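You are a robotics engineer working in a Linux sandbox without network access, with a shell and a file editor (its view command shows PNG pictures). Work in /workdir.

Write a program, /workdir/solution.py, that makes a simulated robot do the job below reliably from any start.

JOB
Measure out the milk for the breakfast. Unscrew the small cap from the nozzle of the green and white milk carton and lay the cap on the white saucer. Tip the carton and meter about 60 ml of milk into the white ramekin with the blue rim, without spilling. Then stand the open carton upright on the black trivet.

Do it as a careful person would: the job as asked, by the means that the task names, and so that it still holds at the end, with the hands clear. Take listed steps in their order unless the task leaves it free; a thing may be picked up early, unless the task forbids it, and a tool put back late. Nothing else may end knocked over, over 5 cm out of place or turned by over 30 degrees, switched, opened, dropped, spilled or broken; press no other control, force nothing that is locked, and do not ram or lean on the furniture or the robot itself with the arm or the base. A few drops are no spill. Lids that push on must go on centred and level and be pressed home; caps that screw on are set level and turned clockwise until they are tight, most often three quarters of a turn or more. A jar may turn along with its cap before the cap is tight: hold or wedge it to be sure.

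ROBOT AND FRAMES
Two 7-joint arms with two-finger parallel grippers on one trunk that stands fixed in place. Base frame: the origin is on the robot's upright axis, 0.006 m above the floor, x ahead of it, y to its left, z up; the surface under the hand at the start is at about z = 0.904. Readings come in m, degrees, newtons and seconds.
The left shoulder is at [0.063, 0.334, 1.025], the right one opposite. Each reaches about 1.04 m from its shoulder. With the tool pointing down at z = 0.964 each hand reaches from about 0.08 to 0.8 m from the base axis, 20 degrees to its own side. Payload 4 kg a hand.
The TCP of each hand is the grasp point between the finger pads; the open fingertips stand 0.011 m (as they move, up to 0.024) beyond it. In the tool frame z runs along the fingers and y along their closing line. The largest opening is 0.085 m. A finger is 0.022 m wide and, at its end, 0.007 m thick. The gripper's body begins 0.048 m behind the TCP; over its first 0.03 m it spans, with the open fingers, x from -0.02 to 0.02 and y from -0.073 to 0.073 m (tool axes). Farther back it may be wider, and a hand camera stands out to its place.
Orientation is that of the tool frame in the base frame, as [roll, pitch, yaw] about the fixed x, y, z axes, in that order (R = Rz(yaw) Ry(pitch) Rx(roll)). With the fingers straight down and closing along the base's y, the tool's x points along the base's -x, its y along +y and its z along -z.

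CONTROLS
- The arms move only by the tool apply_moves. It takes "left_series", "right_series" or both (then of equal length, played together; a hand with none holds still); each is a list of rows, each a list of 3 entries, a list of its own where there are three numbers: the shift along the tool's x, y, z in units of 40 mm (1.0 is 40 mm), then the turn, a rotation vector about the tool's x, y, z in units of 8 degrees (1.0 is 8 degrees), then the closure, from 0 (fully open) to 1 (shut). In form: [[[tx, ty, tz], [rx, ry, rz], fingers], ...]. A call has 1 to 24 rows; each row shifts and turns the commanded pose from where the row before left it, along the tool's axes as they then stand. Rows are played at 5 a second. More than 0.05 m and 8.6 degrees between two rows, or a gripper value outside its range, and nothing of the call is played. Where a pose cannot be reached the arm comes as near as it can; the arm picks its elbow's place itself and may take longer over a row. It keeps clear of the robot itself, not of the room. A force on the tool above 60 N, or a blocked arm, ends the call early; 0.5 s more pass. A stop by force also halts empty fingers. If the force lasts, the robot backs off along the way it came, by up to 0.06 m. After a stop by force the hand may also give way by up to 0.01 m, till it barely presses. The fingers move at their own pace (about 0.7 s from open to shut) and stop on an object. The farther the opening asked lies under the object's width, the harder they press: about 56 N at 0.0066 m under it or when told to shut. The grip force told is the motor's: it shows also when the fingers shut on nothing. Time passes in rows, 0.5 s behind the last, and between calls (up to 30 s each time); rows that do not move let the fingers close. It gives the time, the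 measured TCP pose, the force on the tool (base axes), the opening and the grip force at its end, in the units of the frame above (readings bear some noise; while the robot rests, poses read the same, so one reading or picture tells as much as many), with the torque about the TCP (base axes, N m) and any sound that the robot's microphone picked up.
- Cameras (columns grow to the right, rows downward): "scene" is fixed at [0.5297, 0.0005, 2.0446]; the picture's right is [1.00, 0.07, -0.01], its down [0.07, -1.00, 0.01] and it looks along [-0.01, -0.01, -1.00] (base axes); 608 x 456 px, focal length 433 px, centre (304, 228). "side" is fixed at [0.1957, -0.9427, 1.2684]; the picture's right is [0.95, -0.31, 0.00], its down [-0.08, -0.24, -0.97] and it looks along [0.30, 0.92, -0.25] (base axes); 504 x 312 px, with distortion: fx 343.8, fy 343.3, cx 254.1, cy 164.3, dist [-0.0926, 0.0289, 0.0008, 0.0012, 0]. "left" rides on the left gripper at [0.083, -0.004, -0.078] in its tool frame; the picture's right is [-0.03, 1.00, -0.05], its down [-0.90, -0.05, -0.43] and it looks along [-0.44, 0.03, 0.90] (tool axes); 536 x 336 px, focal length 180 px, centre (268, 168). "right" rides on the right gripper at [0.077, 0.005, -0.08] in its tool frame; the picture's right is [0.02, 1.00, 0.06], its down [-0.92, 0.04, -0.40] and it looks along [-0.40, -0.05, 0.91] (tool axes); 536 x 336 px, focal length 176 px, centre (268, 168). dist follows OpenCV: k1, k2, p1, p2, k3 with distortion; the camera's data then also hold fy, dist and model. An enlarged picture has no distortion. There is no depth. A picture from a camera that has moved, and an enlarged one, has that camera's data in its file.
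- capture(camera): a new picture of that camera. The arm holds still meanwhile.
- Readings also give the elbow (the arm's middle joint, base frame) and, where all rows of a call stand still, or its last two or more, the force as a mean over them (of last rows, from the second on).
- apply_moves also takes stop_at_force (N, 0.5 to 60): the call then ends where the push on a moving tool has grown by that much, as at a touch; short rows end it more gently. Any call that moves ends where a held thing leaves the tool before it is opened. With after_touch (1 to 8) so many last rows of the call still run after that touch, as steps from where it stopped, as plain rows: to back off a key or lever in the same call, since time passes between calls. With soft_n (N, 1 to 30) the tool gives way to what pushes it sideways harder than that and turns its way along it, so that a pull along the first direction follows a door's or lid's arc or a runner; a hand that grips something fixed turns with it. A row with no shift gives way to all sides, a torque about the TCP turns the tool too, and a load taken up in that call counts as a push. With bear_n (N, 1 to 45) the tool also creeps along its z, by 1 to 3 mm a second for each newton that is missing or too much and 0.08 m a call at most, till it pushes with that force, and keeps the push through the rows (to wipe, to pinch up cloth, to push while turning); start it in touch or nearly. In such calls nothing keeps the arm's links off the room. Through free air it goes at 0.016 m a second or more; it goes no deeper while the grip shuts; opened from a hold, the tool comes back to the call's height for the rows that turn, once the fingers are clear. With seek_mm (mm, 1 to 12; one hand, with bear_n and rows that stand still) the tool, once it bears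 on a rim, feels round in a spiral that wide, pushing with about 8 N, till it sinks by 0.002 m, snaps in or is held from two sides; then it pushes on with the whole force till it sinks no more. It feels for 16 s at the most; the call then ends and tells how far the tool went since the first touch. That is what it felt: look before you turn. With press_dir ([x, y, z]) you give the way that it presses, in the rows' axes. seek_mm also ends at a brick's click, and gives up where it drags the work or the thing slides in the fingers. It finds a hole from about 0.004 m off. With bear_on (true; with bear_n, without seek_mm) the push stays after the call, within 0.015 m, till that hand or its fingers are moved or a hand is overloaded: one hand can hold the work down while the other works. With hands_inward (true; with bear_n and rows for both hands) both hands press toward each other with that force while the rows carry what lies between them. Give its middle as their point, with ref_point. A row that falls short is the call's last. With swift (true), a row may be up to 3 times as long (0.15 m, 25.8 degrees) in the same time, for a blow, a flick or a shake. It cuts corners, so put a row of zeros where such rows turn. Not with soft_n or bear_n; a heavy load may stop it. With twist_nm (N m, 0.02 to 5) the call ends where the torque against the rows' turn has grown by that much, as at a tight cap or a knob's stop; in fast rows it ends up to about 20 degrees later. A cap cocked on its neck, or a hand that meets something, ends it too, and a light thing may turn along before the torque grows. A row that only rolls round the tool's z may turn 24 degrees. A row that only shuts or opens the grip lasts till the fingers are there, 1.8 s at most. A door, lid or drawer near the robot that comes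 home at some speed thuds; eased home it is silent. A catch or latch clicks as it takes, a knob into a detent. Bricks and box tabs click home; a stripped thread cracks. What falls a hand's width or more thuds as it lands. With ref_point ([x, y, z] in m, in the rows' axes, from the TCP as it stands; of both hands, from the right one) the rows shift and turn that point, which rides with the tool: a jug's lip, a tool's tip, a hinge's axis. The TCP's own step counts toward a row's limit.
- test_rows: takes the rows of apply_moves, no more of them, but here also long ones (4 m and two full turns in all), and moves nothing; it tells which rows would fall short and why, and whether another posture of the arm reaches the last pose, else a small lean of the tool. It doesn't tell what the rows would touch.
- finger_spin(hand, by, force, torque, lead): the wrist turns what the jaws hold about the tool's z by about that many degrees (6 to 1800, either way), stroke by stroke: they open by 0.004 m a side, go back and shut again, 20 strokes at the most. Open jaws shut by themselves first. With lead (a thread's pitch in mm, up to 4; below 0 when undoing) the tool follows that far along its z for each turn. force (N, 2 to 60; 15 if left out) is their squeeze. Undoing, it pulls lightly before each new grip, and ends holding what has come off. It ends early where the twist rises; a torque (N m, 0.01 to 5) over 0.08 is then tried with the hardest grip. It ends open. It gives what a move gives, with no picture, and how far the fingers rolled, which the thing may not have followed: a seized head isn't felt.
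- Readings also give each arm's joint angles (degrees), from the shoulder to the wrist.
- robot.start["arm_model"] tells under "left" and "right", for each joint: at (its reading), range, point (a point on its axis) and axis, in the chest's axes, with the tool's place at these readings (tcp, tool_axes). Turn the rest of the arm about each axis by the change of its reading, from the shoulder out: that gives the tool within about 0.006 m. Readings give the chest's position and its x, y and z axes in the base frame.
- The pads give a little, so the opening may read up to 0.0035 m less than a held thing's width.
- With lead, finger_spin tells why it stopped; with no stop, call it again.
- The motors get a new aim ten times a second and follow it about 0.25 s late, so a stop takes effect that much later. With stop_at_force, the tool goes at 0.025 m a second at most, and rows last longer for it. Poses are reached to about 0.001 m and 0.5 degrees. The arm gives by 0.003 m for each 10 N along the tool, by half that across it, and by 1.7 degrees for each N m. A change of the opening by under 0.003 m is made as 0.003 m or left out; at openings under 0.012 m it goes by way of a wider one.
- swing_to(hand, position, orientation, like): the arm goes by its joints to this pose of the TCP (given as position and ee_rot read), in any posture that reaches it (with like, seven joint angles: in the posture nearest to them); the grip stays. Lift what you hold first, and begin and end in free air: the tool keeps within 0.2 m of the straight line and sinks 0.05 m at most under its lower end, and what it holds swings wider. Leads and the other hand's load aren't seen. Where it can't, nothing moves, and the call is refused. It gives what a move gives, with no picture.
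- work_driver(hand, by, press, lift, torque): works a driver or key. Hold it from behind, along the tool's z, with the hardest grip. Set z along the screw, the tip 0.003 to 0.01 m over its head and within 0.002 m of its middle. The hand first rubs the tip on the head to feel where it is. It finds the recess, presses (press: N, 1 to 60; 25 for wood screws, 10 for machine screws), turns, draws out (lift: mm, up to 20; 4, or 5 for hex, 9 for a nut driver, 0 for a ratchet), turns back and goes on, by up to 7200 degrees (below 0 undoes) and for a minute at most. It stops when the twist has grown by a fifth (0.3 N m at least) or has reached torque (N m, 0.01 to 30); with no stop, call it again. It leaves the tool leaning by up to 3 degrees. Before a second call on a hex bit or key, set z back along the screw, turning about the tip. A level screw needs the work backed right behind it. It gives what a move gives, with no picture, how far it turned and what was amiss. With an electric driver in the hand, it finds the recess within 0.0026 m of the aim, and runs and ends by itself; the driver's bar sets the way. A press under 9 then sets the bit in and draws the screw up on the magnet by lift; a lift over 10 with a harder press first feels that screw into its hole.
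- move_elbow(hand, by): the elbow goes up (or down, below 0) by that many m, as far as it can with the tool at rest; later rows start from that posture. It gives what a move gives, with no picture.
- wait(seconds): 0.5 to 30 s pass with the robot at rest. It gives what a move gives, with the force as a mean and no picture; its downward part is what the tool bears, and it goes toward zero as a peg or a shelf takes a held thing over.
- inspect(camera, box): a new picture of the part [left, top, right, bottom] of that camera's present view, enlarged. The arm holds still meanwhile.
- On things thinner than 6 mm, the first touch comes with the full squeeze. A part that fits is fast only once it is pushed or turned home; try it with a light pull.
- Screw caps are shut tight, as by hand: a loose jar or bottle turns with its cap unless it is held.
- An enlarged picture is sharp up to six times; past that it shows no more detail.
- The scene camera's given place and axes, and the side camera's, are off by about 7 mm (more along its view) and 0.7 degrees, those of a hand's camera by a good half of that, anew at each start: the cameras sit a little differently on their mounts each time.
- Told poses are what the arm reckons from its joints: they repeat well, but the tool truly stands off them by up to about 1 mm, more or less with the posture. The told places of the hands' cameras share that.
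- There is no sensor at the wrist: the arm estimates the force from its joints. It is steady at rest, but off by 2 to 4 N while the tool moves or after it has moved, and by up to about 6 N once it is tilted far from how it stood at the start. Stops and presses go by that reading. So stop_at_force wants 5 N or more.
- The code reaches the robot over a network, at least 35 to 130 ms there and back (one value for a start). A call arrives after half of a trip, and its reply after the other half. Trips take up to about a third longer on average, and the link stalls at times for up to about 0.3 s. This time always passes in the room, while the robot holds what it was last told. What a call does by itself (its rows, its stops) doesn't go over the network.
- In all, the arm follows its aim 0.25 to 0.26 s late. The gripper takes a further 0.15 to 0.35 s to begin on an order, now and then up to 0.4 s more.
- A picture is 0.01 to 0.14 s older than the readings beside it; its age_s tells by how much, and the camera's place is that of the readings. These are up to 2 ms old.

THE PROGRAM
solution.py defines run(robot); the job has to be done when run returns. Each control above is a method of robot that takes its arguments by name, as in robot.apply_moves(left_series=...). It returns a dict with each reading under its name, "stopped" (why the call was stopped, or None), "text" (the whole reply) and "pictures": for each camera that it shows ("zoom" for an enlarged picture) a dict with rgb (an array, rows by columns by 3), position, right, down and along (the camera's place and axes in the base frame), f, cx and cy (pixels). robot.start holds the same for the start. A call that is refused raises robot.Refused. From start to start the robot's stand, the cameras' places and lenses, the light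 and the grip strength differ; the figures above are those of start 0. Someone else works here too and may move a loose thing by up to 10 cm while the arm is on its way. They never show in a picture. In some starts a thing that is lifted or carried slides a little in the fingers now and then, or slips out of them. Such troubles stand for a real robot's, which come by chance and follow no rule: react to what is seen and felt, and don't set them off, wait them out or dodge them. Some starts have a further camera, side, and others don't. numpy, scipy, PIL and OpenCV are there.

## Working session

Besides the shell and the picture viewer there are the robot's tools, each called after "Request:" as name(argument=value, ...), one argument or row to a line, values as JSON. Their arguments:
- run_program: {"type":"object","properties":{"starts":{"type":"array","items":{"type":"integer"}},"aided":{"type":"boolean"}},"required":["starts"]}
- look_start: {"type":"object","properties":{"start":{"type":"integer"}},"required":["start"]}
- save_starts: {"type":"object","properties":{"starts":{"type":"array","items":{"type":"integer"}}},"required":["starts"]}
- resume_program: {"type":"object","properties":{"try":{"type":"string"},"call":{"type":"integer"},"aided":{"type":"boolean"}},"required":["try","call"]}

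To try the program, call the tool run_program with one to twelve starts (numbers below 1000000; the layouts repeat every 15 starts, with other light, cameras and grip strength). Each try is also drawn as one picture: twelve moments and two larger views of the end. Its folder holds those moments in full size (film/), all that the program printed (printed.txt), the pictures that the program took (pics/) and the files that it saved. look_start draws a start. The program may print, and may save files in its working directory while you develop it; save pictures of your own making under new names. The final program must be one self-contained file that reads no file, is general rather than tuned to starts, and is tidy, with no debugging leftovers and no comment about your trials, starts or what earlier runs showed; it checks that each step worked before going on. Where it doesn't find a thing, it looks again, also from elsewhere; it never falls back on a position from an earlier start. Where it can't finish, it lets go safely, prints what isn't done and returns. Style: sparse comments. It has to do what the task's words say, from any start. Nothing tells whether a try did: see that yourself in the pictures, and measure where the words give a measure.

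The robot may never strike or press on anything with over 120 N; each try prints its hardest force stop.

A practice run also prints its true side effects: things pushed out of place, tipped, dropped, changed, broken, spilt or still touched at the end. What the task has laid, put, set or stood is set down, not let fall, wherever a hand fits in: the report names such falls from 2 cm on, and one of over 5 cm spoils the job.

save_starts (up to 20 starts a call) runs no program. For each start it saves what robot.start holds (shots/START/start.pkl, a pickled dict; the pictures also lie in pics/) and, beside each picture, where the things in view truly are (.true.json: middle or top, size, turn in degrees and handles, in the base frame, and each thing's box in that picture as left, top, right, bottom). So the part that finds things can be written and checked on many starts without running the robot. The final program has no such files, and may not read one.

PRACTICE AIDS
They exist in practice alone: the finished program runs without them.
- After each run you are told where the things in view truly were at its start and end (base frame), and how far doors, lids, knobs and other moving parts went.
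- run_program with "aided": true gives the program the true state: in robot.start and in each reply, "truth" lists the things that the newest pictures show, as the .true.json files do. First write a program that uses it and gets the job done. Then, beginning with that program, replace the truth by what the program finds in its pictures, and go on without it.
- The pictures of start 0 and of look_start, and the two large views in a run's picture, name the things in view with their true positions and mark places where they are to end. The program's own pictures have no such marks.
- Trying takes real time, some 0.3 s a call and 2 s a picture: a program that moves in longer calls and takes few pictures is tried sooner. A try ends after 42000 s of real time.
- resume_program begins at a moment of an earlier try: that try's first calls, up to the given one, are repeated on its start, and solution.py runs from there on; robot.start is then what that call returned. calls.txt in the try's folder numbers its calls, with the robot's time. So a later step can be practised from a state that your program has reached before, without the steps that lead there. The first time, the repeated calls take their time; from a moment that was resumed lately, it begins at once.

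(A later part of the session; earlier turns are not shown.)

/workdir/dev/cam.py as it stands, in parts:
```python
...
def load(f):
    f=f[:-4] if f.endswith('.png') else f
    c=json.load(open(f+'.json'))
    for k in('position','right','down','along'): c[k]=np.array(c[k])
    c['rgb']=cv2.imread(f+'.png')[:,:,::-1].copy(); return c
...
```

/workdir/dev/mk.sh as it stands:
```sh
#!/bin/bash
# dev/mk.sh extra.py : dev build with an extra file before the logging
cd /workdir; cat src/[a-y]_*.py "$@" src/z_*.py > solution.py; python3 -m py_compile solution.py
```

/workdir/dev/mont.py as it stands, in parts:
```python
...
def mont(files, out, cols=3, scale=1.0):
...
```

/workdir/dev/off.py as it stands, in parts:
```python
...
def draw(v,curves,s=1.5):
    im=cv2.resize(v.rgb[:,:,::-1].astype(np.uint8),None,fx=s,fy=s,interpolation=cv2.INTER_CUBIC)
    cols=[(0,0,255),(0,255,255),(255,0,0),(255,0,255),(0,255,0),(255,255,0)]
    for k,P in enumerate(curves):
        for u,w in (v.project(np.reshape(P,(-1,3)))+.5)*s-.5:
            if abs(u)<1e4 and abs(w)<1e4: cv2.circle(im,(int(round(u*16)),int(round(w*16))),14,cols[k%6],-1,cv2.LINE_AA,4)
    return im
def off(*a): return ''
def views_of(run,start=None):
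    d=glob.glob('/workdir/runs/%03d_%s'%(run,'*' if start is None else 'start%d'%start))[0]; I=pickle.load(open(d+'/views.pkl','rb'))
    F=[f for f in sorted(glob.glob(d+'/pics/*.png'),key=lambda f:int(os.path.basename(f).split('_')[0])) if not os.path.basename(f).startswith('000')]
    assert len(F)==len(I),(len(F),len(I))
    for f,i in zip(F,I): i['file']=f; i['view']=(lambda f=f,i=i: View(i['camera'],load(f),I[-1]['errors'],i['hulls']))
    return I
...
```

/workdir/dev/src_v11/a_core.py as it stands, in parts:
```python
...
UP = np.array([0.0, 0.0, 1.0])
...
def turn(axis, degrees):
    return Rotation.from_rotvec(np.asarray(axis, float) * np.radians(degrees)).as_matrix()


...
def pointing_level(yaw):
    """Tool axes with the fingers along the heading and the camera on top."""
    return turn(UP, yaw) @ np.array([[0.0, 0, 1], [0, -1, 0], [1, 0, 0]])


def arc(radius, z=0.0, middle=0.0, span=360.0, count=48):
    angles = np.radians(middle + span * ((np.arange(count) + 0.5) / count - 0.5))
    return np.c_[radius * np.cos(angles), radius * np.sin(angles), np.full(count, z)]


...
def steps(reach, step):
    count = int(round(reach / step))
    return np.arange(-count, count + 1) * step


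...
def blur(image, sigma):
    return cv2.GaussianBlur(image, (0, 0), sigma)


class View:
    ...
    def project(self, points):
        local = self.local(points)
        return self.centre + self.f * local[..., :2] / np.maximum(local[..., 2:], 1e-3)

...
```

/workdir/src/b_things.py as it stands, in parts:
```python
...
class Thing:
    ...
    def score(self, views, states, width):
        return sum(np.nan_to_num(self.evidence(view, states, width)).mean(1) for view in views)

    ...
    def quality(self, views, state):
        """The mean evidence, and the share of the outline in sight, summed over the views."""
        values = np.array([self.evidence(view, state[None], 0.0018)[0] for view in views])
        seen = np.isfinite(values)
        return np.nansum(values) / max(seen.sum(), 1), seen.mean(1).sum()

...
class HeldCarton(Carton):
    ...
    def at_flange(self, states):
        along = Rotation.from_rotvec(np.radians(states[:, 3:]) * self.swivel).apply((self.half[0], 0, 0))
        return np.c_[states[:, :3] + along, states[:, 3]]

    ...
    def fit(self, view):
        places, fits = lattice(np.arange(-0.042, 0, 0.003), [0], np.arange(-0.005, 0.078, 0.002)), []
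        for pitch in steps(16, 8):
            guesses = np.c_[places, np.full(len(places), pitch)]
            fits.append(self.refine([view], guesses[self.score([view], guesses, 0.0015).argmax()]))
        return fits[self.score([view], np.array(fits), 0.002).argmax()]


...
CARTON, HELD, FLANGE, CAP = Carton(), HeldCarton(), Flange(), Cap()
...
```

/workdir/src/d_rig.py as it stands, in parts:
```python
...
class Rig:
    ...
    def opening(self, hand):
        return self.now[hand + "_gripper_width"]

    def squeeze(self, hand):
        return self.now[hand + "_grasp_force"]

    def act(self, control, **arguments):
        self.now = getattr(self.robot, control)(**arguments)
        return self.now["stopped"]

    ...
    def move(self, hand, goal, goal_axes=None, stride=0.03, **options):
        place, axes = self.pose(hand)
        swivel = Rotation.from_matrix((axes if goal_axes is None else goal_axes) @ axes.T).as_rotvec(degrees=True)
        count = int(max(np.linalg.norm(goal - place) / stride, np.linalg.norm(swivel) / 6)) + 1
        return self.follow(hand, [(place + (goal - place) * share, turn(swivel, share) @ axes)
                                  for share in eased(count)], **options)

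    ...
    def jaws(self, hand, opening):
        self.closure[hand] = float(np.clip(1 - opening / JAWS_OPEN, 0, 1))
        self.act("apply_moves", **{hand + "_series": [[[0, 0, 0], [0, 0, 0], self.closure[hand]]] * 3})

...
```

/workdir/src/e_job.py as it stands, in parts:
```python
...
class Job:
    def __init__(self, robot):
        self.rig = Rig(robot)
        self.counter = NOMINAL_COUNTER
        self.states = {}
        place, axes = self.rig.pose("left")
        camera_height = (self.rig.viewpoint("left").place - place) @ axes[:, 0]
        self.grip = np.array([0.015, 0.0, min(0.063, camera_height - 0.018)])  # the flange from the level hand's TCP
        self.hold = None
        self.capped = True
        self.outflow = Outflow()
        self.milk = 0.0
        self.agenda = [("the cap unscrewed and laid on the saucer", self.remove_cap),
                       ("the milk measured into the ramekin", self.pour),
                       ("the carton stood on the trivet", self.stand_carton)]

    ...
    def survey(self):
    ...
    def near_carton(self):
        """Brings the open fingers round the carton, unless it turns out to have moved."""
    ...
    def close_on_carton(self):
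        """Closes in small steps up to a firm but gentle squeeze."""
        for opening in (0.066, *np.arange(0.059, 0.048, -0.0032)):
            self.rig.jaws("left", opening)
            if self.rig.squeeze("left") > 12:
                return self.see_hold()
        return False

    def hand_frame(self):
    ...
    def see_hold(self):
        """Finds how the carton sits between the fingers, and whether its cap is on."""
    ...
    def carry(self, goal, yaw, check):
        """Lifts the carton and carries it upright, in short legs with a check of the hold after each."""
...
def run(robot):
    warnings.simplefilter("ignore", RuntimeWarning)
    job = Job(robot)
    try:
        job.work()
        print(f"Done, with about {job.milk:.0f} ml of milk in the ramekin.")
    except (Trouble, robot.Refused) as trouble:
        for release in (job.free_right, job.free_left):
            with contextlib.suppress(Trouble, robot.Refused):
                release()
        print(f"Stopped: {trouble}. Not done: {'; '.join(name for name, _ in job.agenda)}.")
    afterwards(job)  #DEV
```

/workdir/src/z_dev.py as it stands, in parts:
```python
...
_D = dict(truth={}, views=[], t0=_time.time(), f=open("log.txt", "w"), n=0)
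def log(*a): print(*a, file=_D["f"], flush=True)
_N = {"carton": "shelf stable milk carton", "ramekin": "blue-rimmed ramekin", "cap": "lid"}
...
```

```bash
cd /workdir && grep -c "close_on_carton.* w 0.06[56]" runs/*/log.txt | awk -F: '{s+=$2} END{print s, "closings"}'; grep "left the tool" runs/*/log.txt | cut -c1-150; for s in 25 12 4; do grep -E "near_carton|confirm carton| j l" runs/015_start$s/log.txt | tail -n +4 | head -12 | cut -c1-150; echo; done; grep -E "near_carton|confirm carton" runs/013_start25/log.txt | head -10 | cut -c1-150
```

```text
36 closings
runs/010_start4/log.txt:#32 close_on_carton l t40.9 (3s) [ 0.5425 -0.1737  1.0271] F [1.8, -1.5, -1.5] w 0.0664 1.4 [ 62  58 -19  81 -70 -93  44] stop
runs/010_start6/log.txt:#32 close_on_carton l t32.2 (3s) [ 0.5161 -0.1691  1.0245] F [-0.9, 1.3, 1.1] w 0.0619 0.1 [ 62  56 -20  88 -69 -94  41] stopp
runs/013_start25/log.txt:#396 close_on_carton l t484.4 (2s) [ 0.5113 -0.2816  1.0177] F [0.8, 1.5, -2.6] w 0.0676 1.6 [  57   71  -45   67  -46 -101  
runs/013_start25/log.txt:#397 close_on_carton l t486.3 (3s) [ 0.511  -0.2815  1.0178] F [0.6, 1.6, -2.6] w 0.0617 1.5 [  57   71  -45   67  -46 -101  
runs/014_start14/log.txt:#14 weigh r t33.0 (3s) [0.6999 0.0273 1.1166] F [-0.2, 0.2, 0.8] w 0.0 25.1 [ 16  42 -35  45  29  67  -9] heard: thud stopped
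runs/015_start25/log.txt:#43 j l t47.9 (2s) [ 0.5192 -0.2873  1.0186] F [0.4, 1.2, -5.5] w 0.0608 1.3 [ 66  63 -20  70 -63 -86  51] stopped in row 3 (
runs/015_start25/log.txt:#44 j l t49.6 (2s) [ 0.5191 -0.2875  1.0177] F [1.3, 1.1, -5.0] w 0.0651 0.1 [ 66  63 -20  70 -63 -86  51] heard: crack stopp
runs/015_start4/log.txt:#38 j l t52.1 (2s) [ 0.5435 -0.1731  1.0292] F [1.5, -0.4, -2.0] w 0.0644 1.6 [ 61  58 -19  81 -69 -93  45] stopped in row 3 (
#32 near_carton l t35.0 (2s) [ 0.4463 -0.278   1.1424] F [-0.4, 2.5, -2.6] w 0.0853 0.0 [ 70  50 -24  73 -69 -90  61]
confirm carton left [ 0.5333 -0.2879  1.0799 -5.7594] q 0.44 seen 1.00 off [-1.7  0.1]
confirm carton right [ 0.5352 -0.288   1.0807 -6.1809] q 0.90 seen 0.62 off [ 0.2 -0. ]
#35 near_carton l t38.2 (2s) [ 0.4612 -0.2796  1.0872] F [-0.9, 1.4, -4.5] w 0.0853 0.0 [ 69  55 -23  74 -68 -90  55]
confirm carton left [ 0.5317 -0.2874  1.0812 -6.8859] q 0.71 seen 1.00 off [-3.3  0.6]
confirm carton right [ 0.5352 -0.2881  1.0807 -6.0689] q 0.90 seen 0.62 off [ 0.2 -0.1]
#38 near_carton l t42.0 (2s) [ 0.4707 -0.281   1.0187] F [-1.0, 1.2, -3.3] w 0.0853 0.1 [ 69  62 -21  75 -65 -90  48]
confirm carton left [ 0.5321 -0.2875  1.0802 -6.8701] q 0.56 seen 1.00 off [-2.9  0.5]
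confirm carton right [ 0.5346 -0.2894  1.0818 -6.0391] q 0.91 seen 0.62 off [-0.4 -1.4]
#41 near_carton l t44.5 (2s) [ 0.519  -0.2876  1.0191] F [-0.2, 2.2, -4.1] w 0.0853 0.0 [ 66  63 -20  70 -62 -86  50]
#42 j l t46.1 (1s) [ 0.5193 -0.2874  1.0195] F [0.4, 2.2, -4.3] w 0.0663 0.0 [ 66  63 -20  70 -63 -86  51]
#43 j l t47.9 (2s) [ 0.5192 -0.2873  1.0186] F [0.4, 1.2, -5.5] w 0.0608 1.3 [ 66  63 -20  70 -63 -86  51] stopped in row 3 (left hand): the held thin

confirm carton left [ 0.5776 -0.1455  1.0843  1.4532] q 0.66 seen 1.00 off [ 0.6 -0.5]
#32 near_carton l t39.9 (2s) [ 0.5026 -0.1471  1.0908] F [0.7, 2.1, -0.1] w 0.0853 0.1 [ 61  47 -22  94 -70 -94  44]
confirm carton left [ 0.5736 -0.1445  1.0869  1.3412] q 0.89 seen 1.00 off [-3.4  0.5]
#34 near_carton l t43.3 (2s) [ 0.5105 -0.1458  1.0241] F [0.5, 3.5, -1.4] w 0.0853 0.2 [ 61  54 -20  94 -68 -95  37]
confirm carton left [ 0.5748 -0.1446  1.0856  1.3412] q 0.77 seen 1.00 off [-2.2  0.4]
#36 near_carton l t45.4 (1s) [ 0.5601 -0.1443  1.0229] F [-0.6, 1.9, -1.0] w 0.0853 0.0 [ 57  55 -19  91 -64 -90  39]
#37 j l t47.1 (1s) [ 0.5602 -0.1442  1.0228] F [-0.5, 2.0, -0.9] w 0.0664 0.0 [ 57  55 -19  91 -64 -90  39]
#38 j l t48.5 (2s) [ 0.56   -0.1444  1.0229] F [-0.5, 2.1, -0.5] w 0.06 4.5 [ 57  55 -19  91 -64 -90  38]
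#39 j l t50.5 (3s) [ 0.5598 -0.1443  1.023 ] F [-0.1, 2.4, -1.1] w 0.0583 24.7 [ 57  55 -19  91 -64 -90  38]
#40 j l t52.1 (2s) [ 0.5598 -0.1443  1.023 ] F [0.3, 2.5, -1.0] w 0.0679 0.1 [ 57  55 -19  91 -64 -90  38]
#41 j l t53.6 (2s) [ 0.5596 -0.1445  1.0229] F [0.4, 2.5, -0.7] w 0.0583 28.3 [ 57  55 -19  91 -64 -90  38]
#42 j l t55.1 (2s) [ 0.56   -0.1445  1.0229] F [0.2, 2.6, -1.4] w 0.0653 0.0 [ 57  55 -19  91 -64 -90  38]

confirm carton left [ 0.5572 -0.1727  1.0896  5.489 ] q 0.59 seen 1.00 off [ 0.2 -0.7]
#32 near_carton l t42.5 (2s) [ 0.4827 -0.1798  1.0995] F [2.6, -1.0, -0.2] w 0.0852 0.1 [ 66  50 -22  82 -74 -97  51]
confirm carton left [ 0.5554 -0.1724  1.0909  5.2106] q 0.74 seen 1.00 off [-1.6 -0.4]
#34 near_carton l t46.1 (2s) [ 0.4921 -0.1787  1.0315] F [4.1, 0.1, 0.9] w 0.0852 0.1 [ 66  57 -20  83 -73 -97  44]
confirm carton left [ 0.5581 -0.1719  1.0892  5.2106] q 0.64 seen 1.00 off [1.1 0.1]
#36 near_carton l t48.5 (2s) [ 0.5435 -0.173   1.0291] F [1.4, -0.5, -2.1] w 0.0852 0.3 [ 61  58 -19  81 -69 -93  45]
#37 j l t50.2 (1s) [ 0.5437 -0.173   1.0291] F [1.5, -0.6, -2.0] w 0.0664 0.0 [ 61  58 -19  81 -69 -93  45]
#38 j l t52.1 (2s) [ 0.5435 -0.1731  1.0292] F [1.5, -0.4, -2.0] w 0.0644 1.6 [ 61  58 -19  81 -69 -93  45] stopped in row 3 (left hand): the held thi
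#39 j l t53.5 (2s) [ 0.5434 -0.1731  1.0292] F [1.5, -0.5, -1.9] w 0.0588 13.4 [ 61  58 -19  81 -69 -93  45]
#40 j l t55.1 (2s) [ 0.5434 -0.1731  1.0292] F [1.6, -0.4, -1.9] w 0.0676 0.0 [ 61  58 -19  81 -69 -93  45]
#41 j l t56.8 (2s) [ 0.5432 -0.1732  1.0293] F [1.3, -0.4, -1.9] w 0.0588 12.8 [ 61  58 -19  81 -69 -93  45]
#42 j l t58.4 (2s) [ 0.5432 -0.1732  1.0293] F [1.7, -0.4, -1.9] w 0.0648 0.0 [ 61  58 -19  81 -69 -93  45]

confirm carton scene [ 0.5355 -0.2874  1.0803 -6.514 ] q 0.87 seen 1.00 off [0.5 0.6]
confirm carton left [ 0.5343 -0.2883  1.08   -6.4705] q 0.78 seen 0.59 off [-0.7 -0.3]
confirm carton right [ 0.5346 -0.2891  1.0817 -5.9195] q 0.90 seen 0.62 off [-0.4 -1.1]
#32 near_carton l t33.6 (2s) [ 0.4456 -0.2779  1.1419] F [-0.5, 2.1, -4.9] w 0.0853 0.1 [ 70  50 -24  73 -69 -90  60]
confirm carton left [ 0.5315 -0.2872  1.0818 -7.1746] q 0.49 seen 1.00 off [-3.5  0.8]
confirm carton right [ 0.5352 -0.2882  1.0809 -6.0427] q 0.90 seen 0.62 off [ 0.2 -0.2]
#35 near_carton l t36.8 (2s) [ 0.4586 -0.278   1.0898] F [0.1, 1.9, -4.0] w 0.0853 0.0 [ 69  55 -24  76 -67 -90  54]
confirm carton left [ 0.5316 -0.2872  1.0811 -6.8992] q 0.69 seen 1.00 off [-3.4  0.8]
confirm carton right [ 0.5355 -0.2875  1.0803 -6.2128] q 0.90 seen 0.62 off [0.5 0.5]
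#38 near_carton l t40.6 (3s) [ 0.4696 -0.2803  1.017 ] F [0.1, 1.4, -3.2] w 0.0853 0.1 [ 69  62 -22  76 -65 -90  48]
```

```bash
cd /workdir && cat > dev/x_crush.py <<'E'

def run(robot):
    warnings.simplefilter("ignore")
    job = Job(robot); rig = job.rig; job.survey(); job.near_carton(); out = []; rng = np.random.default_rng()
    for k in range(130):
        t = _D["truth"][_N["carton"]]; x, y, z, a, mode = rng.uniform(0.003, 0.032), rng.uniform(-.002, .002), rng.uniform(0.03, 0.085), rng.uniform(-1.5, 1.5), k % 2
        flange = np.r_[t["centre"][:2], t["foot_top_z"][0] + 0.1773]
        rig.move("left", flange - turn(UP, t["yaw"] + a) @ (x, y, z), pointing_level(t["yaw"] + a), stride=0.02)
        res = []
        for o in ((0.066, 0.059), (0.0622, 0.059))[mode]:
            rig.jaws("left", o); res += [rig.opening("left"), rig.squeeze("left"), bool(rig.now["stopped"]), "crack" in rig.now["text"]]
        out.append([x, y, z, a, mode, *res]); rig.jaws("left", 0.076)
    np.save("res.npy", np.array(out, float))
E
dev/mk.sh dev/x_crush.py
```

```text
(no output)
```

Request:
run_program(
  starts=[25,4,6],
  aided=true,
)

```text
start 25: the program ran to its end; ended at 821 s after 561 calls; force stops 0; side effects: the hand isn't clear of milk; picture: runs/016_start25/film.png
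truly, at the start (base frame, m): shelf stable milk carton middle [0.535, -0.288, 0.996], turned -7.0 degrees; blue-rimmed ramekin middle [0.665, 0.064, 0.933], turned 12.0 degrees; trivet middle [0.431, -0.456, 0.911], turned -6.0 degrees; lid middle [0.535, -0.288, 1.088], turned -7.0 degrees; sifter lid middle [0.367, 0.078, 0.952], turned 33.0 degrees; breakfast bowl middle [0.396, -0.095, 0.936], turned -7.0 degrees; cinnamon shaker middle [0.367, 0.078, 0.926], turned 33.0 degrees; quarter-cup measure middle [0.527, -0.038, 0.914], turned 137.0 degrees; spoon middle [0.427, -0.229, 0.91], turned 26.0 degrees; half-cup measure middle [0.538, 0.085, 0.919], turned -150.0 degrees; dish soap pump middle [0.69, -0.359, 1.061], slid to -0.0 (shut 0.0, open 0.013); eggshell middle [0.495, 0.16, 0.916], turned -49.0 degrees; small plastic cup middle [0.598, 0.0, 0.921], turned 28.0 degrees; dish soap middle [0.697, -0.366, 0.971], turned -46.0 degrees; eggshell middle [0.561, 0.236, 0.923], turned -8.0 degrees
truly, at the end (base frame, m): shelf stable milk carton middle [0.645, -0.253, 0.996], turned -13.0 degrees; blue-rimmed ramekin middle [0.665, 0.064, 0.933], turned 12.0 degrees; trivet middle [0.431, -0.456, 0.911], turned -6.0 degrees; lid middle [0.645, -0.253, 1.088], turned -13.0 degrees; dish soap pump middle [0.69, -0.359, 1.061], slid to -0.0 (shut 0.0, open 0.013); dish soap middle [0.697, -0.366, 0.971], turned -46.0 degrees; saucer middle [0.741, -0.18, 0.912], turned -19.0 degrees; spoon middle [0.427, -0.229, 0.91], turned 26.0 degrees; quarter-cup measure middle [0.527, -0.038, 0.914], turned 137.0 degrees; small plastic cup middle [0.598, 0.0, 0.921], turned 28.0 degrees; breakfast bowl middle [0.402, -0.087, 0.936], turned -5.0 degrees; half-cup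 measure middle [0.538, 0.085, 0.919], turned -150.0 degrees; cane syrup bottle middle [0.989, -0.218, 0.991], turned -165.0 degrees; cane syrup bottle flip lid middle [0.989, -0.217, 1.084], turned to -0.0 degrees (shut 0.0, open 150.0); sifter lid middle [0.367, 0.078, 0.952], turned 33.0 degrees; cinnamon shaker middle [0.367, 0.078, 0.926], turned 33.0 degrees
truly, parts that move: dish soap pump slides from 0 (shut) to 13 (open) mm: -0 at the start, -0 to -0 on the way, -0 at the end; cane syrup bottle flip lid turns from 0 (shut) to 150 (open) degrees: -0 at the start, -0 to -0 on the way, -0 at the end
real 1172 s, 33 pictures

start 4: the program ran to its end; ended at 839 s after 556 calls; force stops 0; side effects: the hand isn't clear of milk; picture: runs/016_start4/film.png
truly, at the start (base frame, m): shelf stable milk carton middle [0.557, -0.172, 1.007], turned 5.0 degrees; blue-rimmed ramekin middle [0.624, 0.228, 0.944], turned 39.0 degrees; trivet middle [0.492, -0.363, 0.921], turned 13.0 degrees; lid middle [0.557, -0.172, 1.099], turned 5.0 degrees; quarter-cup measure middle [0.496, 0.071, 0.924], turned 149.0 degrees; breakfast bowl middle [0.38, -0.014, 0.946], turned 5.0 degrees; sifter lid middle [0.348, 0.207, 0.963], turned 37.0 degrees; spoon middle [0.416, -0.159, 0.921], turned 45.0 degrees; small plastic cup middle [0.587, 0.139, 0.931], turned -37.0 degrees; half-cup measure middle [0.48, 0.193, 0.929], turned -138.0 degrees; cinnamon shaker middle [0.348, 0.207, 0.936], turned 37.0 degrees; eggshell middle [0.489, 0.31, 0.926], turned 12.0 degrees; glass measuring jug middle [0.348, 0.333, 0.96], turned 9.0 degrees; saucer middle [0.732, -0.042, 0.923], turned 3.0 degrees; eggshell middle [0.471, 0.345, 0.935], turned 5.0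 degrees
truly, at the end (base frame, m): shelf stable milk carton middle [0.732, -0.133, 1.007], turned 3.0 degrees; blue-rimmed ramekin middle [0.624, 0.228, 0.944], turned 39.0 degrees; trivet middle [0.492, -0.363, 0.921], turned 13.0 degrees; lid middle [0.732, -0.133, 1.099], turned 3.0 degrees; saucer middle [0.736, -0.02, 0.923], turned 4.0 degrees; cane syrup bottle middle [0.905, -0.228, 1.001], turned -154.0 degrees; cane syrup bottle flip lid middle [0.905, -0.228, 1.095], turned to -0.0 degrees (shut 0.0, open 150.0); quarter-cup measure middle [0.496, 0.071, 0.924], turned 149.0 degrees; spoon middle [0.416, -0.159, 0.921], turned 45.0 degrees; small plastic cup middle [0.587, 0.139, 0.931], turned -37.0 degrees; breakfast bowl middle [0.38, -0.014, 0.946], turned 5.0 degrees; half-cup measure middle [0.48, 0.193, 0.929], turned -138.0 degrees
truly, parts that move: cane syrup bottle flip lid turns from 0 (shut) to 150 (open) degrees: -0 at the start, -0 to -0 on the way, -0 at the end
real 1122 s, 28 pictures

start 6: the program ran to its end; ended at 807 s after 561 calls; force stops 0; side effects: the hand isn't clear of milk; picture: runs/016_start6/film.png
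truly, at the start (base frame, m): shelf stable milk carton middle [0.536, -0.166, 1.002], turned 5.0 degrees; blue-rimmed ramekin middle [0.586, 0.25, 0.94], turned 42.0 degrees; trivet middle [0.716, -0.057, 0.917], turned 23.0 degrees; sifter lid middle [0.33, 0.226, 0.958], turned -18.0 degrees; breakfast bowl middle [0.36, -0.006, 0.942], turned 5.0 degrees; cinnamon shaker middle [0.33, 0.226, 0.932], turned -18.0 degrees; quarter-cup measure middle [0.477, 0.077, 0.92], turned 149.0 degrees; half-cup measure middle [0.462, 0.199, 0.925], turned -139.0 degrees; lid middle [0.536, -0.166, 1.094], turned 5.0 degrees; small plastic cup middle [0.542, 0.149, 0.927], turned -37.0 degrees; eggshell middle [0.37, 0.308, 0.922], turned -38.0 degrees; spoon middle [0.388, -0.136, 0.917], turned 23.0 degrees; glass measuring jug middle [0.284, 0.401, 0.956], turned -16.0 degrees; eggshell middle [0.503, 0.354, 0.93], turned 3.0 degrees; kitchen scale middle [0.449, -0.842, 0.917], turned -65.0 degrees; dish soap pump middle [0.658, -0.414, 1.067], slid to -0.0 (shut 0.0, open 0.013)
truly, at the end (base frame, m): shelf stable milk carton middle [0.62, -0.142, 1.002], turned -4.0 degrees; blue-rimmed ramekin middle [0.586, 0.25, 0.94], turned 42.0 degrees; trivet middle [0.721, -0.053, 0.917], turned 23.0 degrees; lid middle [0.62, -0.142, 1.094], turned -4.0 degrees; spoon middle [0.388, -0.136, 0.917], turned 23.0 degrees; saucer middle [0.481, -0.327, 0.918], turned 10.0 degrees; quarter-cup measure middle [0.477, 0.077, 0.92], turned 149.0 degrees; dish soap pump middle [0.658, -0.414, 1.067], slid to -0.0 (shut 0.0, open 0.013); breakfast bowl middle [0.36, -0.006, 0.942], turned 5.0 degrees; dish soap middle [0.651, -0.421, 0.977], turned -135.0 degrees; small plastic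 cup middle [0.542, 0.149, 0.927], turned -37.0 degrees; cane syrup bottle middle [0.887, -0.242, 0.988], turned -179.0 degrees; cane syrup bottle flip lid middle [0.887, -0.242, 1.071], turned to -0.0 degrees (shut 0.0, open 150.0); half-cup measure middle [0.462, 0.199, 0.925], turned -139.0 degrees; apple middle [0.791, -0.537, 0.941], turned -29.0 degrees
truly, parts that move: dish soap pump slides from 0 (shut) to 13 (open) mm: -0 at the start, -0 to -0 on the way, -0 at the end; cane syrup bottle flip lid turns from 0 (shut) to 150 (open) degrees: -0 at the start, -0 to -0 on the way, -0 at the end
real 1099 s, 33 pictures
```

```bash
cd /workdir && cat > dev/t17.py <<'E'
import numpy as np,glob,sys
np.set_printoptions(suppress=True,precision=1,linewidth=200)
for f in sorted(glob.glob('runs/%s_*/res.npy'%sys.argv[1])):
    R=np.load(f); bad=(R[:,[7,8,11,12]].sum(1)>0)|(R[:,9]>0.061); print(f,bad.sum(),len(R))
    print(np.c_[np.flatnonzero(bad),R[bad]*[1e3,1e3,1e3,1,1,1e3,1,1,1,1e3,1,1,1]])
    o=np.argsort(R[:,2]); print('force by z',[round(np.median(p),1) for p in np.array_split(R[o,10],10)])
E
python3 dev/t17.py 016
```

```text
runs/016_start25/res.npy 11 130
[[  5.    5.3  -0.6  51.8  -0.9   1.   64.5   0.1   1.    0.   60.8   9.5   0.    0. ]
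 [  7.    5.    1.   51.1   1.4   1.   63.9   7.7   0.    0.   61.1  19.7   0.    0. ]
 [ 10.    6.3  -1.2  63.    1.2   0.   66.3   0.    0.    0.   61.1  19.9   0.    0. ]
 [ 14.    3.8   0.9  70.9   1.2   0.   66.3   3.    0.    0.   62.   26.3   0.    0. ]
 [ 20.   15.8   0.9  31.4   0.8   0.   66.3   0.1   0.    0.   61.1   2.2   1.    0. ]
 [ 44.    4.1   1.5  30.2   1.1   0.   66.3   0.1   0.    0.   62.3  25.4   0.    0. ]
 [ 74.    4.2  -0.3  84.8   0.8   0.   66.    0.2   0.    0.   61.1  18.4   0.    0. ]
 [ 84.    7.4  -1.9  35.    0.7   0.   66.3   0.    0.    0.   61.1   0.    1.    0. ]
 [ 94.    3.7  -1.9  31.8   0.5   0.   66.7   0.2   0.    0.   61.1  19.5   0.    0. ]
 [ 96.    3.8  -1.7  76.3  -0.5   0.   66.3   0.5   0.    0.   62.   23.2   0.    0. ]
 [107.    9.4  -0.1  38.9  -1.4   1.   62.3   0.    0.    0.   62.    0.    1.    0. ]]
force by z [np.float64(2.2), np.float64(0.0), np.float64(0.0), np.float64(0.3), np.float64(0.1), np.float64(0.0), np.float64(0.1), np.float64(0.2), np.float64(0.1), np.float64(0.1)]
runs/016_start4/res.npy 30 130
[[  0.   10.6  -0.2  47.2  -1.4   0.   66.4   0.1   0.    0.   60.    4.1   1.    0. ]
 [  2.    4.8   1.5  31.2   0.1   0.   66.8   2.5   0.    0.   63.2  13.7   0.    0. ]
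 [ 13.    5.   -1.1  65.5  -0.2   1.   63.6   4.4   0.    0.   62.   11.3   0.    0. ]
 [ 20.    5.   -1.8  60.5   0.1   0.   66.4   2.    0.    0.   61.6  11.5   0.    0. ]
 [ 36.   19.1   1.5  47.   -0.6   0.   66.4   0.    0.    0.   67.6   1.3   1.    0. ]
 [ 37.    3.8   1.8  72.3  -0.4   1.   64.    5.4   0.    0.   62.4  10.8   0.    0. ]
 [ 38.   22.   -0.8  67.6  -1.    0.   66.8   0.    0.    0.   62.4   2.2   1.    0. ]
 [ 40.    6.4  -1.1  38.4  -1.    0.   66.    0.5   0.    0.   62.   13.2   0.    0. ]
 [ 43.    4.   -0.5  64.4   0.9   1.   64.    4.2   0.    0.   61.6   9.3   0.    0. ]
 [ 48.    3.9  -1.9  49.8  -0.    0.   65.6   3.    0.    0.   61.6  10.9   0.    0. ]
 [ 52.    3.3  -0.3  78.1  -1.1   0.   67.6   4.    0.    0.   64.   21.2   0.    0. ]
 [ 53.    8.    0.4  74.6   0.5   1.   64.    5.2   0.    0.   63.2  12.6   0.    0. ]
 [ 54.    7.3   0.7  71.7   0.5   0.   66.    0.1   0.    0.   62.4  14.4   0.    0. ]
 [ 55.   11.6  -0.4  65.6   0.3   1.   62.4   0.1   0.    0.   59.6   4.9   1.    0. ]
 [ 60.   18.5   0.2  54.   -0.9   0.   65.6   0.    0.    0.   66.4   1.5   1.    0. ]
 [ 63.    6.8  -1.3  51.2  -0.3   1.   63.2   4.6   1.    0.   61.2   9.2   0.    0. ]
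 [ 65.    7.5  -1.6  50.4   0.2   1.   59.6  15.8   1.    0.   60.    2.6   0.    0. ]
 [ 71.    4.5   1.6  31.5   0.1   1.   64.4   7.9   0.    0.   63.2  13.6   0.    0. ]
 [ 78.    6.1   0.3  67.1  -1.2   0.   66.4   0.    0.    0.   61.2   7.8   0.    0. ]
 [ 82.   12.3  -0.3  60.5   1.5   0.   66.    0.    0.    0.   60.    1.4   1.    0. ]
 [ 85.    7.4   0.   76.1  -0.2   1.   64.4   7.6   0.    0.   63.6  13.7   0.    0. ]
 [ 87.    8.    1.1  57.9   0.    1.   62.4   1.4   0.    0.   59.6   5.    1.    0. ]
 [ 88.   21.8  -1.1  43.    1.4   0.   66.8   0.2   0.    0.   60.    2.2   1.    0. ]
 [ 89.    8.    0.3  45.2   1.1   1.   63.6   3.6   0.    0.   61.2   8.8   0.    0. ]
 [ 90.   17.6  -1.5  57.8   0.2   0.   66.4   0.3   0.    0.   60.4   0.2   1.    0. ]
 [ 99.    3.2  -1.2  65.6  -0.1   1.   65.2  12.1   0.    0.   63.2  18.5   0.    0. ]
 [100.    3.8   0.6  38.3   1.1   0.   66.4   1.1   0.    0.   63.6  14.3   0.    0. ]
 [106.   18.1  -0.5  35.1  -0.1   0.   65.6   0.1   0.    0.   64.4   2.6   1.    0. ]
 [117.    5.3   0.1  32.4  -0.1   1.   64.    5.9   0.    0.   62.   11.3   0.    0. ]
 [120.    5.8   1.8  36.   -0.9   0.   66.    0.1   0.    0.   62.8  13.3   0.    0. ]]
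force by z [np.float64(2.4), np.float64(2.7), np.float64(2.6), np.float64(2.6), np.float64(2.5), np.float64(2.6), np.float64(4.9), np.float64(2.8), np.float64(2.6), np.float64(2.9)]
runs/016_start6/res.npy 8 130
[[ 11.    4.3   1.5  43.1   1.1   1.   64.5  12.5   0.    0.   61.6  19.5   0.    0. ]
 [ 15.   11.5   1.   83.6  -0.7   1.   62.4   0.    0.    0.   60.8   0.    1.    0. ]
 [ 17.    7.3   0.7  57.8   0.    1.   62.9   0.1   0.    0.   61.9   1.7   1.    0. ]
 [ 40.    4.5   0.6  49.4  -0.6   0.   66.    0.    0.    0.   61.9  18.4   0.    0. ]
 [ 44.    5.3   0.1  36.7   0.4   0.   66.    0.1   0.    0.   61.1  17.7   0.    0. ]
 [ 70.    3.2   1.2  41.1   0.8   0.   66.3   0.    0.    0.   61.1  16.4   0.    0. ]
 [ 76.    4.8   1.3  59.6   0.2   0.   66.    0.    0.    0.   61.6  17.3   0.    0. ]
 [123.    5.1   0.9  75.9  -1.4   1.   64.    6.3   0.    0.   61.6  21.1   0.    0. ]]
force by z [np.float64(0.1), np.float64(0.1), np.float64(0.1), np.float64(0.1), np.float64(0.1), np.float64(0.1), np.float64(0.1), np.float64(0.5), np.float64(0.1), np.float64(0.1)]
```

```bash
cd /workdir && python3 - <<'E'
import sys; sys.path.insert(0,'dev'); from sub import sub
sub('d_rig.py','''        self.act("apply_moves", **{hand + "_series": [[[0, 0, 0]''','''        return self.act("apply_moves", **{hand + "_series": [[[0, 0, 0]''')
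sub('e_job.py','''        """Closes in small steps up to a firm but gentle squeeze."""
        for opening in (0.066, *np.arange(0.059, 0.048, -0.0032)):
            self.rig.jaws("left", opening)
            if self.rig.squeeze("left") > 12:
                return self.see_hold()
        return False
''','''        """Closes in small steps up to a firm but gentle squeeze, and begins anew if the fingers lose touch."""
        for _ in range(3):
            for opening in np.arange(0.0686, 0.051, -0.0032):
                if self.rig.jaws("left", opening):
                    break
                if self.rig.squeeze("left") > 12 and opening < 0.058:
                    return self.see_hold()
        return False
''')
sub('e_job.py','np.array([0.015, 0.0, min(0.063, camera_height - 0.018)])','np.array([0.017, 0.0, min(0.063, camera_height - 0.02)])')
sub('e_job.py','warnings.simplefilter("ignore", RuntimeWarning)','warnings.simplefilter("ignore")')
E
cat > dev/hb.py <<'E'
exec(open('/workdir/dev/off.py').read())
def held_set(runs,every=3):
    out=[]
    for r in runs:
      for d in sorted(glob.glob('/workdir/runs/%03d_*'%r)):
        s=int(d.split('start')[1]); H=[i for i in views_of(r,s) if 'see_hold' in i['stack']]; last=None
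        for k,i in enumerate(H):
            p=np.array(i['now']['left_position']); F=Rotation.from_euler('xyz',i['now']['left_ee_rot'],degrees=True).as_matrix()@pointing_level(0).T
            c=F.T@(i['truth']['shelf stable milk carton']['centre']-p)
            if k%every==0 or np.linalg.norm(c-last)>0.003 or (s==25 and k in(24,25)): out.append(('%d/%d/%d'%(r,s,k),lambda i=i,p=p,F=F: i['view']().carry(p,F.T,np.zeros(3)),c))
            last=c
    return out
def bench(H,S):
    R=[]
    for name,mk,c in S:
        v=mk(); t=time.time(); f=H.fit(v); t=time.time()-t; h=H.at_flange(f[None])[0]; e=h[:3]+turn(H.swivel,h[3])@(0,0,-0.0833)-c; q=H.quality([v],f)[0]
        G=np.array([[x,0,z,p] for x in np.arange(-.042,0,.002) for z in np.arange(0,.078,.0015) for p in steps(20,4)]); G=G[(np.linalg.norm(G[:,:3]-f[:3],axis=1)>0.01)|(abs(G[:,3]-f[3])>10)]
        sc=H.score([v],G,0.0015); m=H.score([v],f[None],0.0015)[0]-sc.max()
        R.append([*e*1000,q,m,t,h[3]])
        if np.linalg.norm(e)>0.0045 or m<0.04: print('  ',name,h,e.round(4),'q %.2f m %.2f'%(q,m))
    R=np.array(R); print(len(R),'mean',R.mean(0).round(2),'sd',R.std(0).round(2),'qmin',R[:,3].min().round(2),'margin pct',np.percentile(R[:,4],[0,5,50]).round(2)); return R
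if __name__=='__main__':
    S=held_set((10,11,13)); bench(HELD,S)
E
time python3 dev/hb.py
```

```text
   11/14/3 [ 0.0162  0.      0.0621 -1.855 ] [ 0.0038 -0.0005 -0.0014] q 0.58 m 0.02
   11/6/9 [0.017  0.0003 0.0565 2.2956] [-0.0057  0.0005  0.0005] q 0.73 m 0.14
   11/8/12 [ 0.011  -0.0004  0.0542 -9.855 ] [ 0.005  -0.0009 -0.0006] q 0.74 m 0.17
   11/8/15 [ 0.0111 -0.0005  0.0542 -9.855 ] [ 0.0047 -0.0011 -0.0005] q 0.77 m 0.19
   11/9/6 [ 0.0206 -0.0001  0.0339 -1.855 ] [ 0.0056 -0.0002 -0.0013] q 0.75 m 0.11
   13/12/0 [ 0.0208 -0.0002  0.0602 -1.925 ] [ 0.0054  0.0001 -0.0015] q 0.79 m 0.19
   13/12/9 [0.0166 0.0002 0.0615 2.776 ] [-0.0049  0.0003  0.0003] q 0.76 m 0.10
   13/12/21 [ 0.0175 -0.0002  0.0612  2.719 ] [-0.0045 -0.0007 -0.0007] q 0.73 m 0.10
   13/12/27 [ 0.0208 -0.0002  0.0601 -1.855 ] [ 0.0057 -0.0001 -0.0009] q 0.73 m 0.11
   13/13/0 [ 0.0169 -0.0002  0.0601 -1.855 ] [ 0.0052 -0.0001  0.0014] q 0.50 m 0.06
   13/13/3 [ 0.0174 -0.0003  0.0601 -1.855 ] [ 0.006  -0.0007  0.0009] q 0.54 m 0.06
   13/14/0 [ 0.0174  0.      0.0581 -1.855 ] [ 0.0045 -0.0004 -0.0016] q 0.71 m 0.16
   13/14/28 [  0.0142   0.0007   0.0389 -15.8834] [ 0.0141 -0.0002 -0.0044] q 0.68 m 0.02
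   13/25/0 [ 0.0256 -0.0015  0.0386 15.9533] [-0.0128 -0.002  -0.0177] q 0.61 m -0.13
   13/25/3 [ 0.0322  0.0006  0.0366 16.    ] [-0.0063  0.0007 -0.0204] q 0.59 m -0.08
   13/25/21 [ 0.0187 -0.0008  0.0608  0.1866] [-0.0003 -0.0005 -0.0019] q 0.48 m 0.04
   13/25/24 [ 0.0397 -0.0004  0.0427  8.36  ] [ 0.0091 -0.0004 -0.0185] q 0.45 m 0.02
   13/25/31 [ 0.0213 -0.0001  0.0613  0.324 ] [-0.001  -0.0003  0.0002] q 0.63 m 0.01
   13/25/33 [ 0.0218 -0.0003  0.0611  0.4844] [-0.0004 -0.0003  0.0001] q 0.57 m -0.01
   13/25/36 [ 0.021  -0.      0.061   0.0467] [-0.0009 -0.     -0.0011] q 0.57 m 0.00
   13/25/39 [0.0211 0.0001 0.0608 0.6926] [-0.0018  0.0006 -0.0002] q 0.60 m 0.01
   13/25/42 [ 0.0208  0.0005  0.061  -0.1477] [-0.0008  0.0003 -0.0001] q 0.56 m -0.06
   13/25/51 [ 0.0205 -0.0012  0.0596 -0.684 ] [ 0.0026 -0.0015 -0.0014] q 0.45 m 0.03
   13/25/60 [ 0.0186  0.0002  0.0618 -1.855 ] [ 0.003  -0.0004  0.0002] q 0.60 m 0.03
   13/25/66 [0.0182 0.0001 0.0621 0.216 ] [-0.0008 -0.0006 -0.0002] q 0.49 m -0.05
   13/25/69 [ 0.0185  0.0004  0.0619 -1.855 ] [ 0.0021 -0.0003  0.0004] q 0.56 m 0.02
   13/25/78 [ 0.0349 -0.0005  0.0454  6.776 ] [ 0.0046  0.0001 -0.016 ] q 0.44 m -0.05
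   13/25/81 [0.0214 0.     0.0611 0.6062] [-0.0014  0.     -0.0002] q 0.56 m 0.03
   13/25/87 [ 0.0278 -0.0009  0.0605  0.54  ] [ 0.0039 -0.0007 -0.0013] q 0.55 m -0.07
   13/25/90 [ 0.0257 -0.0009  0.0594  0.7523] [ 0.0022 -0.0006 -0.0023] q 0.52 m -0.04
   13/25/93 [0.0259 0.0001 0.0593 1.1244] [ 0.0018  0.0001 -0.0023] q 0.59 m -0.04
   13/25/96 [ 0.0277 -0.0003  0.0606 -0.4844] [ 0.0058 -0.0001 -0.001 ] q 0.54 m -0.08
   13/28/21 [ 0.0148 -0.0004  0.0509  2.3734] [-0.0048 -0.0003 -0.0002] q 0.69 m 0.08
   13/29/30 [ 0.0174  0.0003  0.0601 -1.855 ] [0.0048 0.0001 0.0001] q 0.72 m 0.17
   13/7/24 [ 0.0187 -0.0005  0.0609 -2.1194] [ 0.005  -0.0007  0.0003] q 0.69 m 0.11
162 mean [ 0.9  -0.2  -0.9   0.68  0.13  0.25 -0.57] sd [2.75 0.57 2.92 0.09 0.07 0.01 3.25] qmin 0.44 margin pct [-0.13 -0.04  0.15]
real	1m17.527s
user	1m11.923s
sys	0m5.942s
```

```bash
cd /workdir && cat > dev/t18.py <<'E'
__name__='x'; exec(open('/workdir/dev/hb.py').read())
S={n:(mk,c) for n,mk,c in held_set((13,))}; ims=[]
for n in ('13/12/0','13/13/0','13/14/28','13/25/51'):
    v=S[n][0](); f=HELD.fit(v); h=HELD.at_flange(f[None])[0]; R=turn(HELD.swivel,h[3]); L,B=CARTON.half
    P=[(-L,-B,0),(-L,0,-CARTON.ear),(-L,B,0),(L,B,0),(L,-B,0),(-L,-B,0)]; P=np.vstack([np.linspace(a,b,12) for a,b in zip(P,P[1:])])+UP*CARTON.roof
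    im=draw(v,[h[:3]+P@R.T,h[:3]+arc(CARTON.flange)@R.T],2); px=v.project(h[:3]+P@R.T)*2; a=(px.min(0)-(30,70)).clip(0).astype(int); b=(px.max(0)+30).astype(int)
    r,g,bl=cv2.split(blur(v.rgb,0.7)+12); t=cv2.resize(np.clip((np.log(g/np.sqrt(r*bl))+0.1)/0.5*255,0,255).astype(np.uint8),None,fx=2,fy=2)
    ims+=[cv2.resize(x[a[1]:b[1],a[0]:b[0]],(480,330)) for x in (im,cv2.merge([t]*3))]
mont(ims[0::2]+ims[1::2],'dev/o.png',4,.8)
E
python3 dev/t18.py
```

```text
(no output)
```

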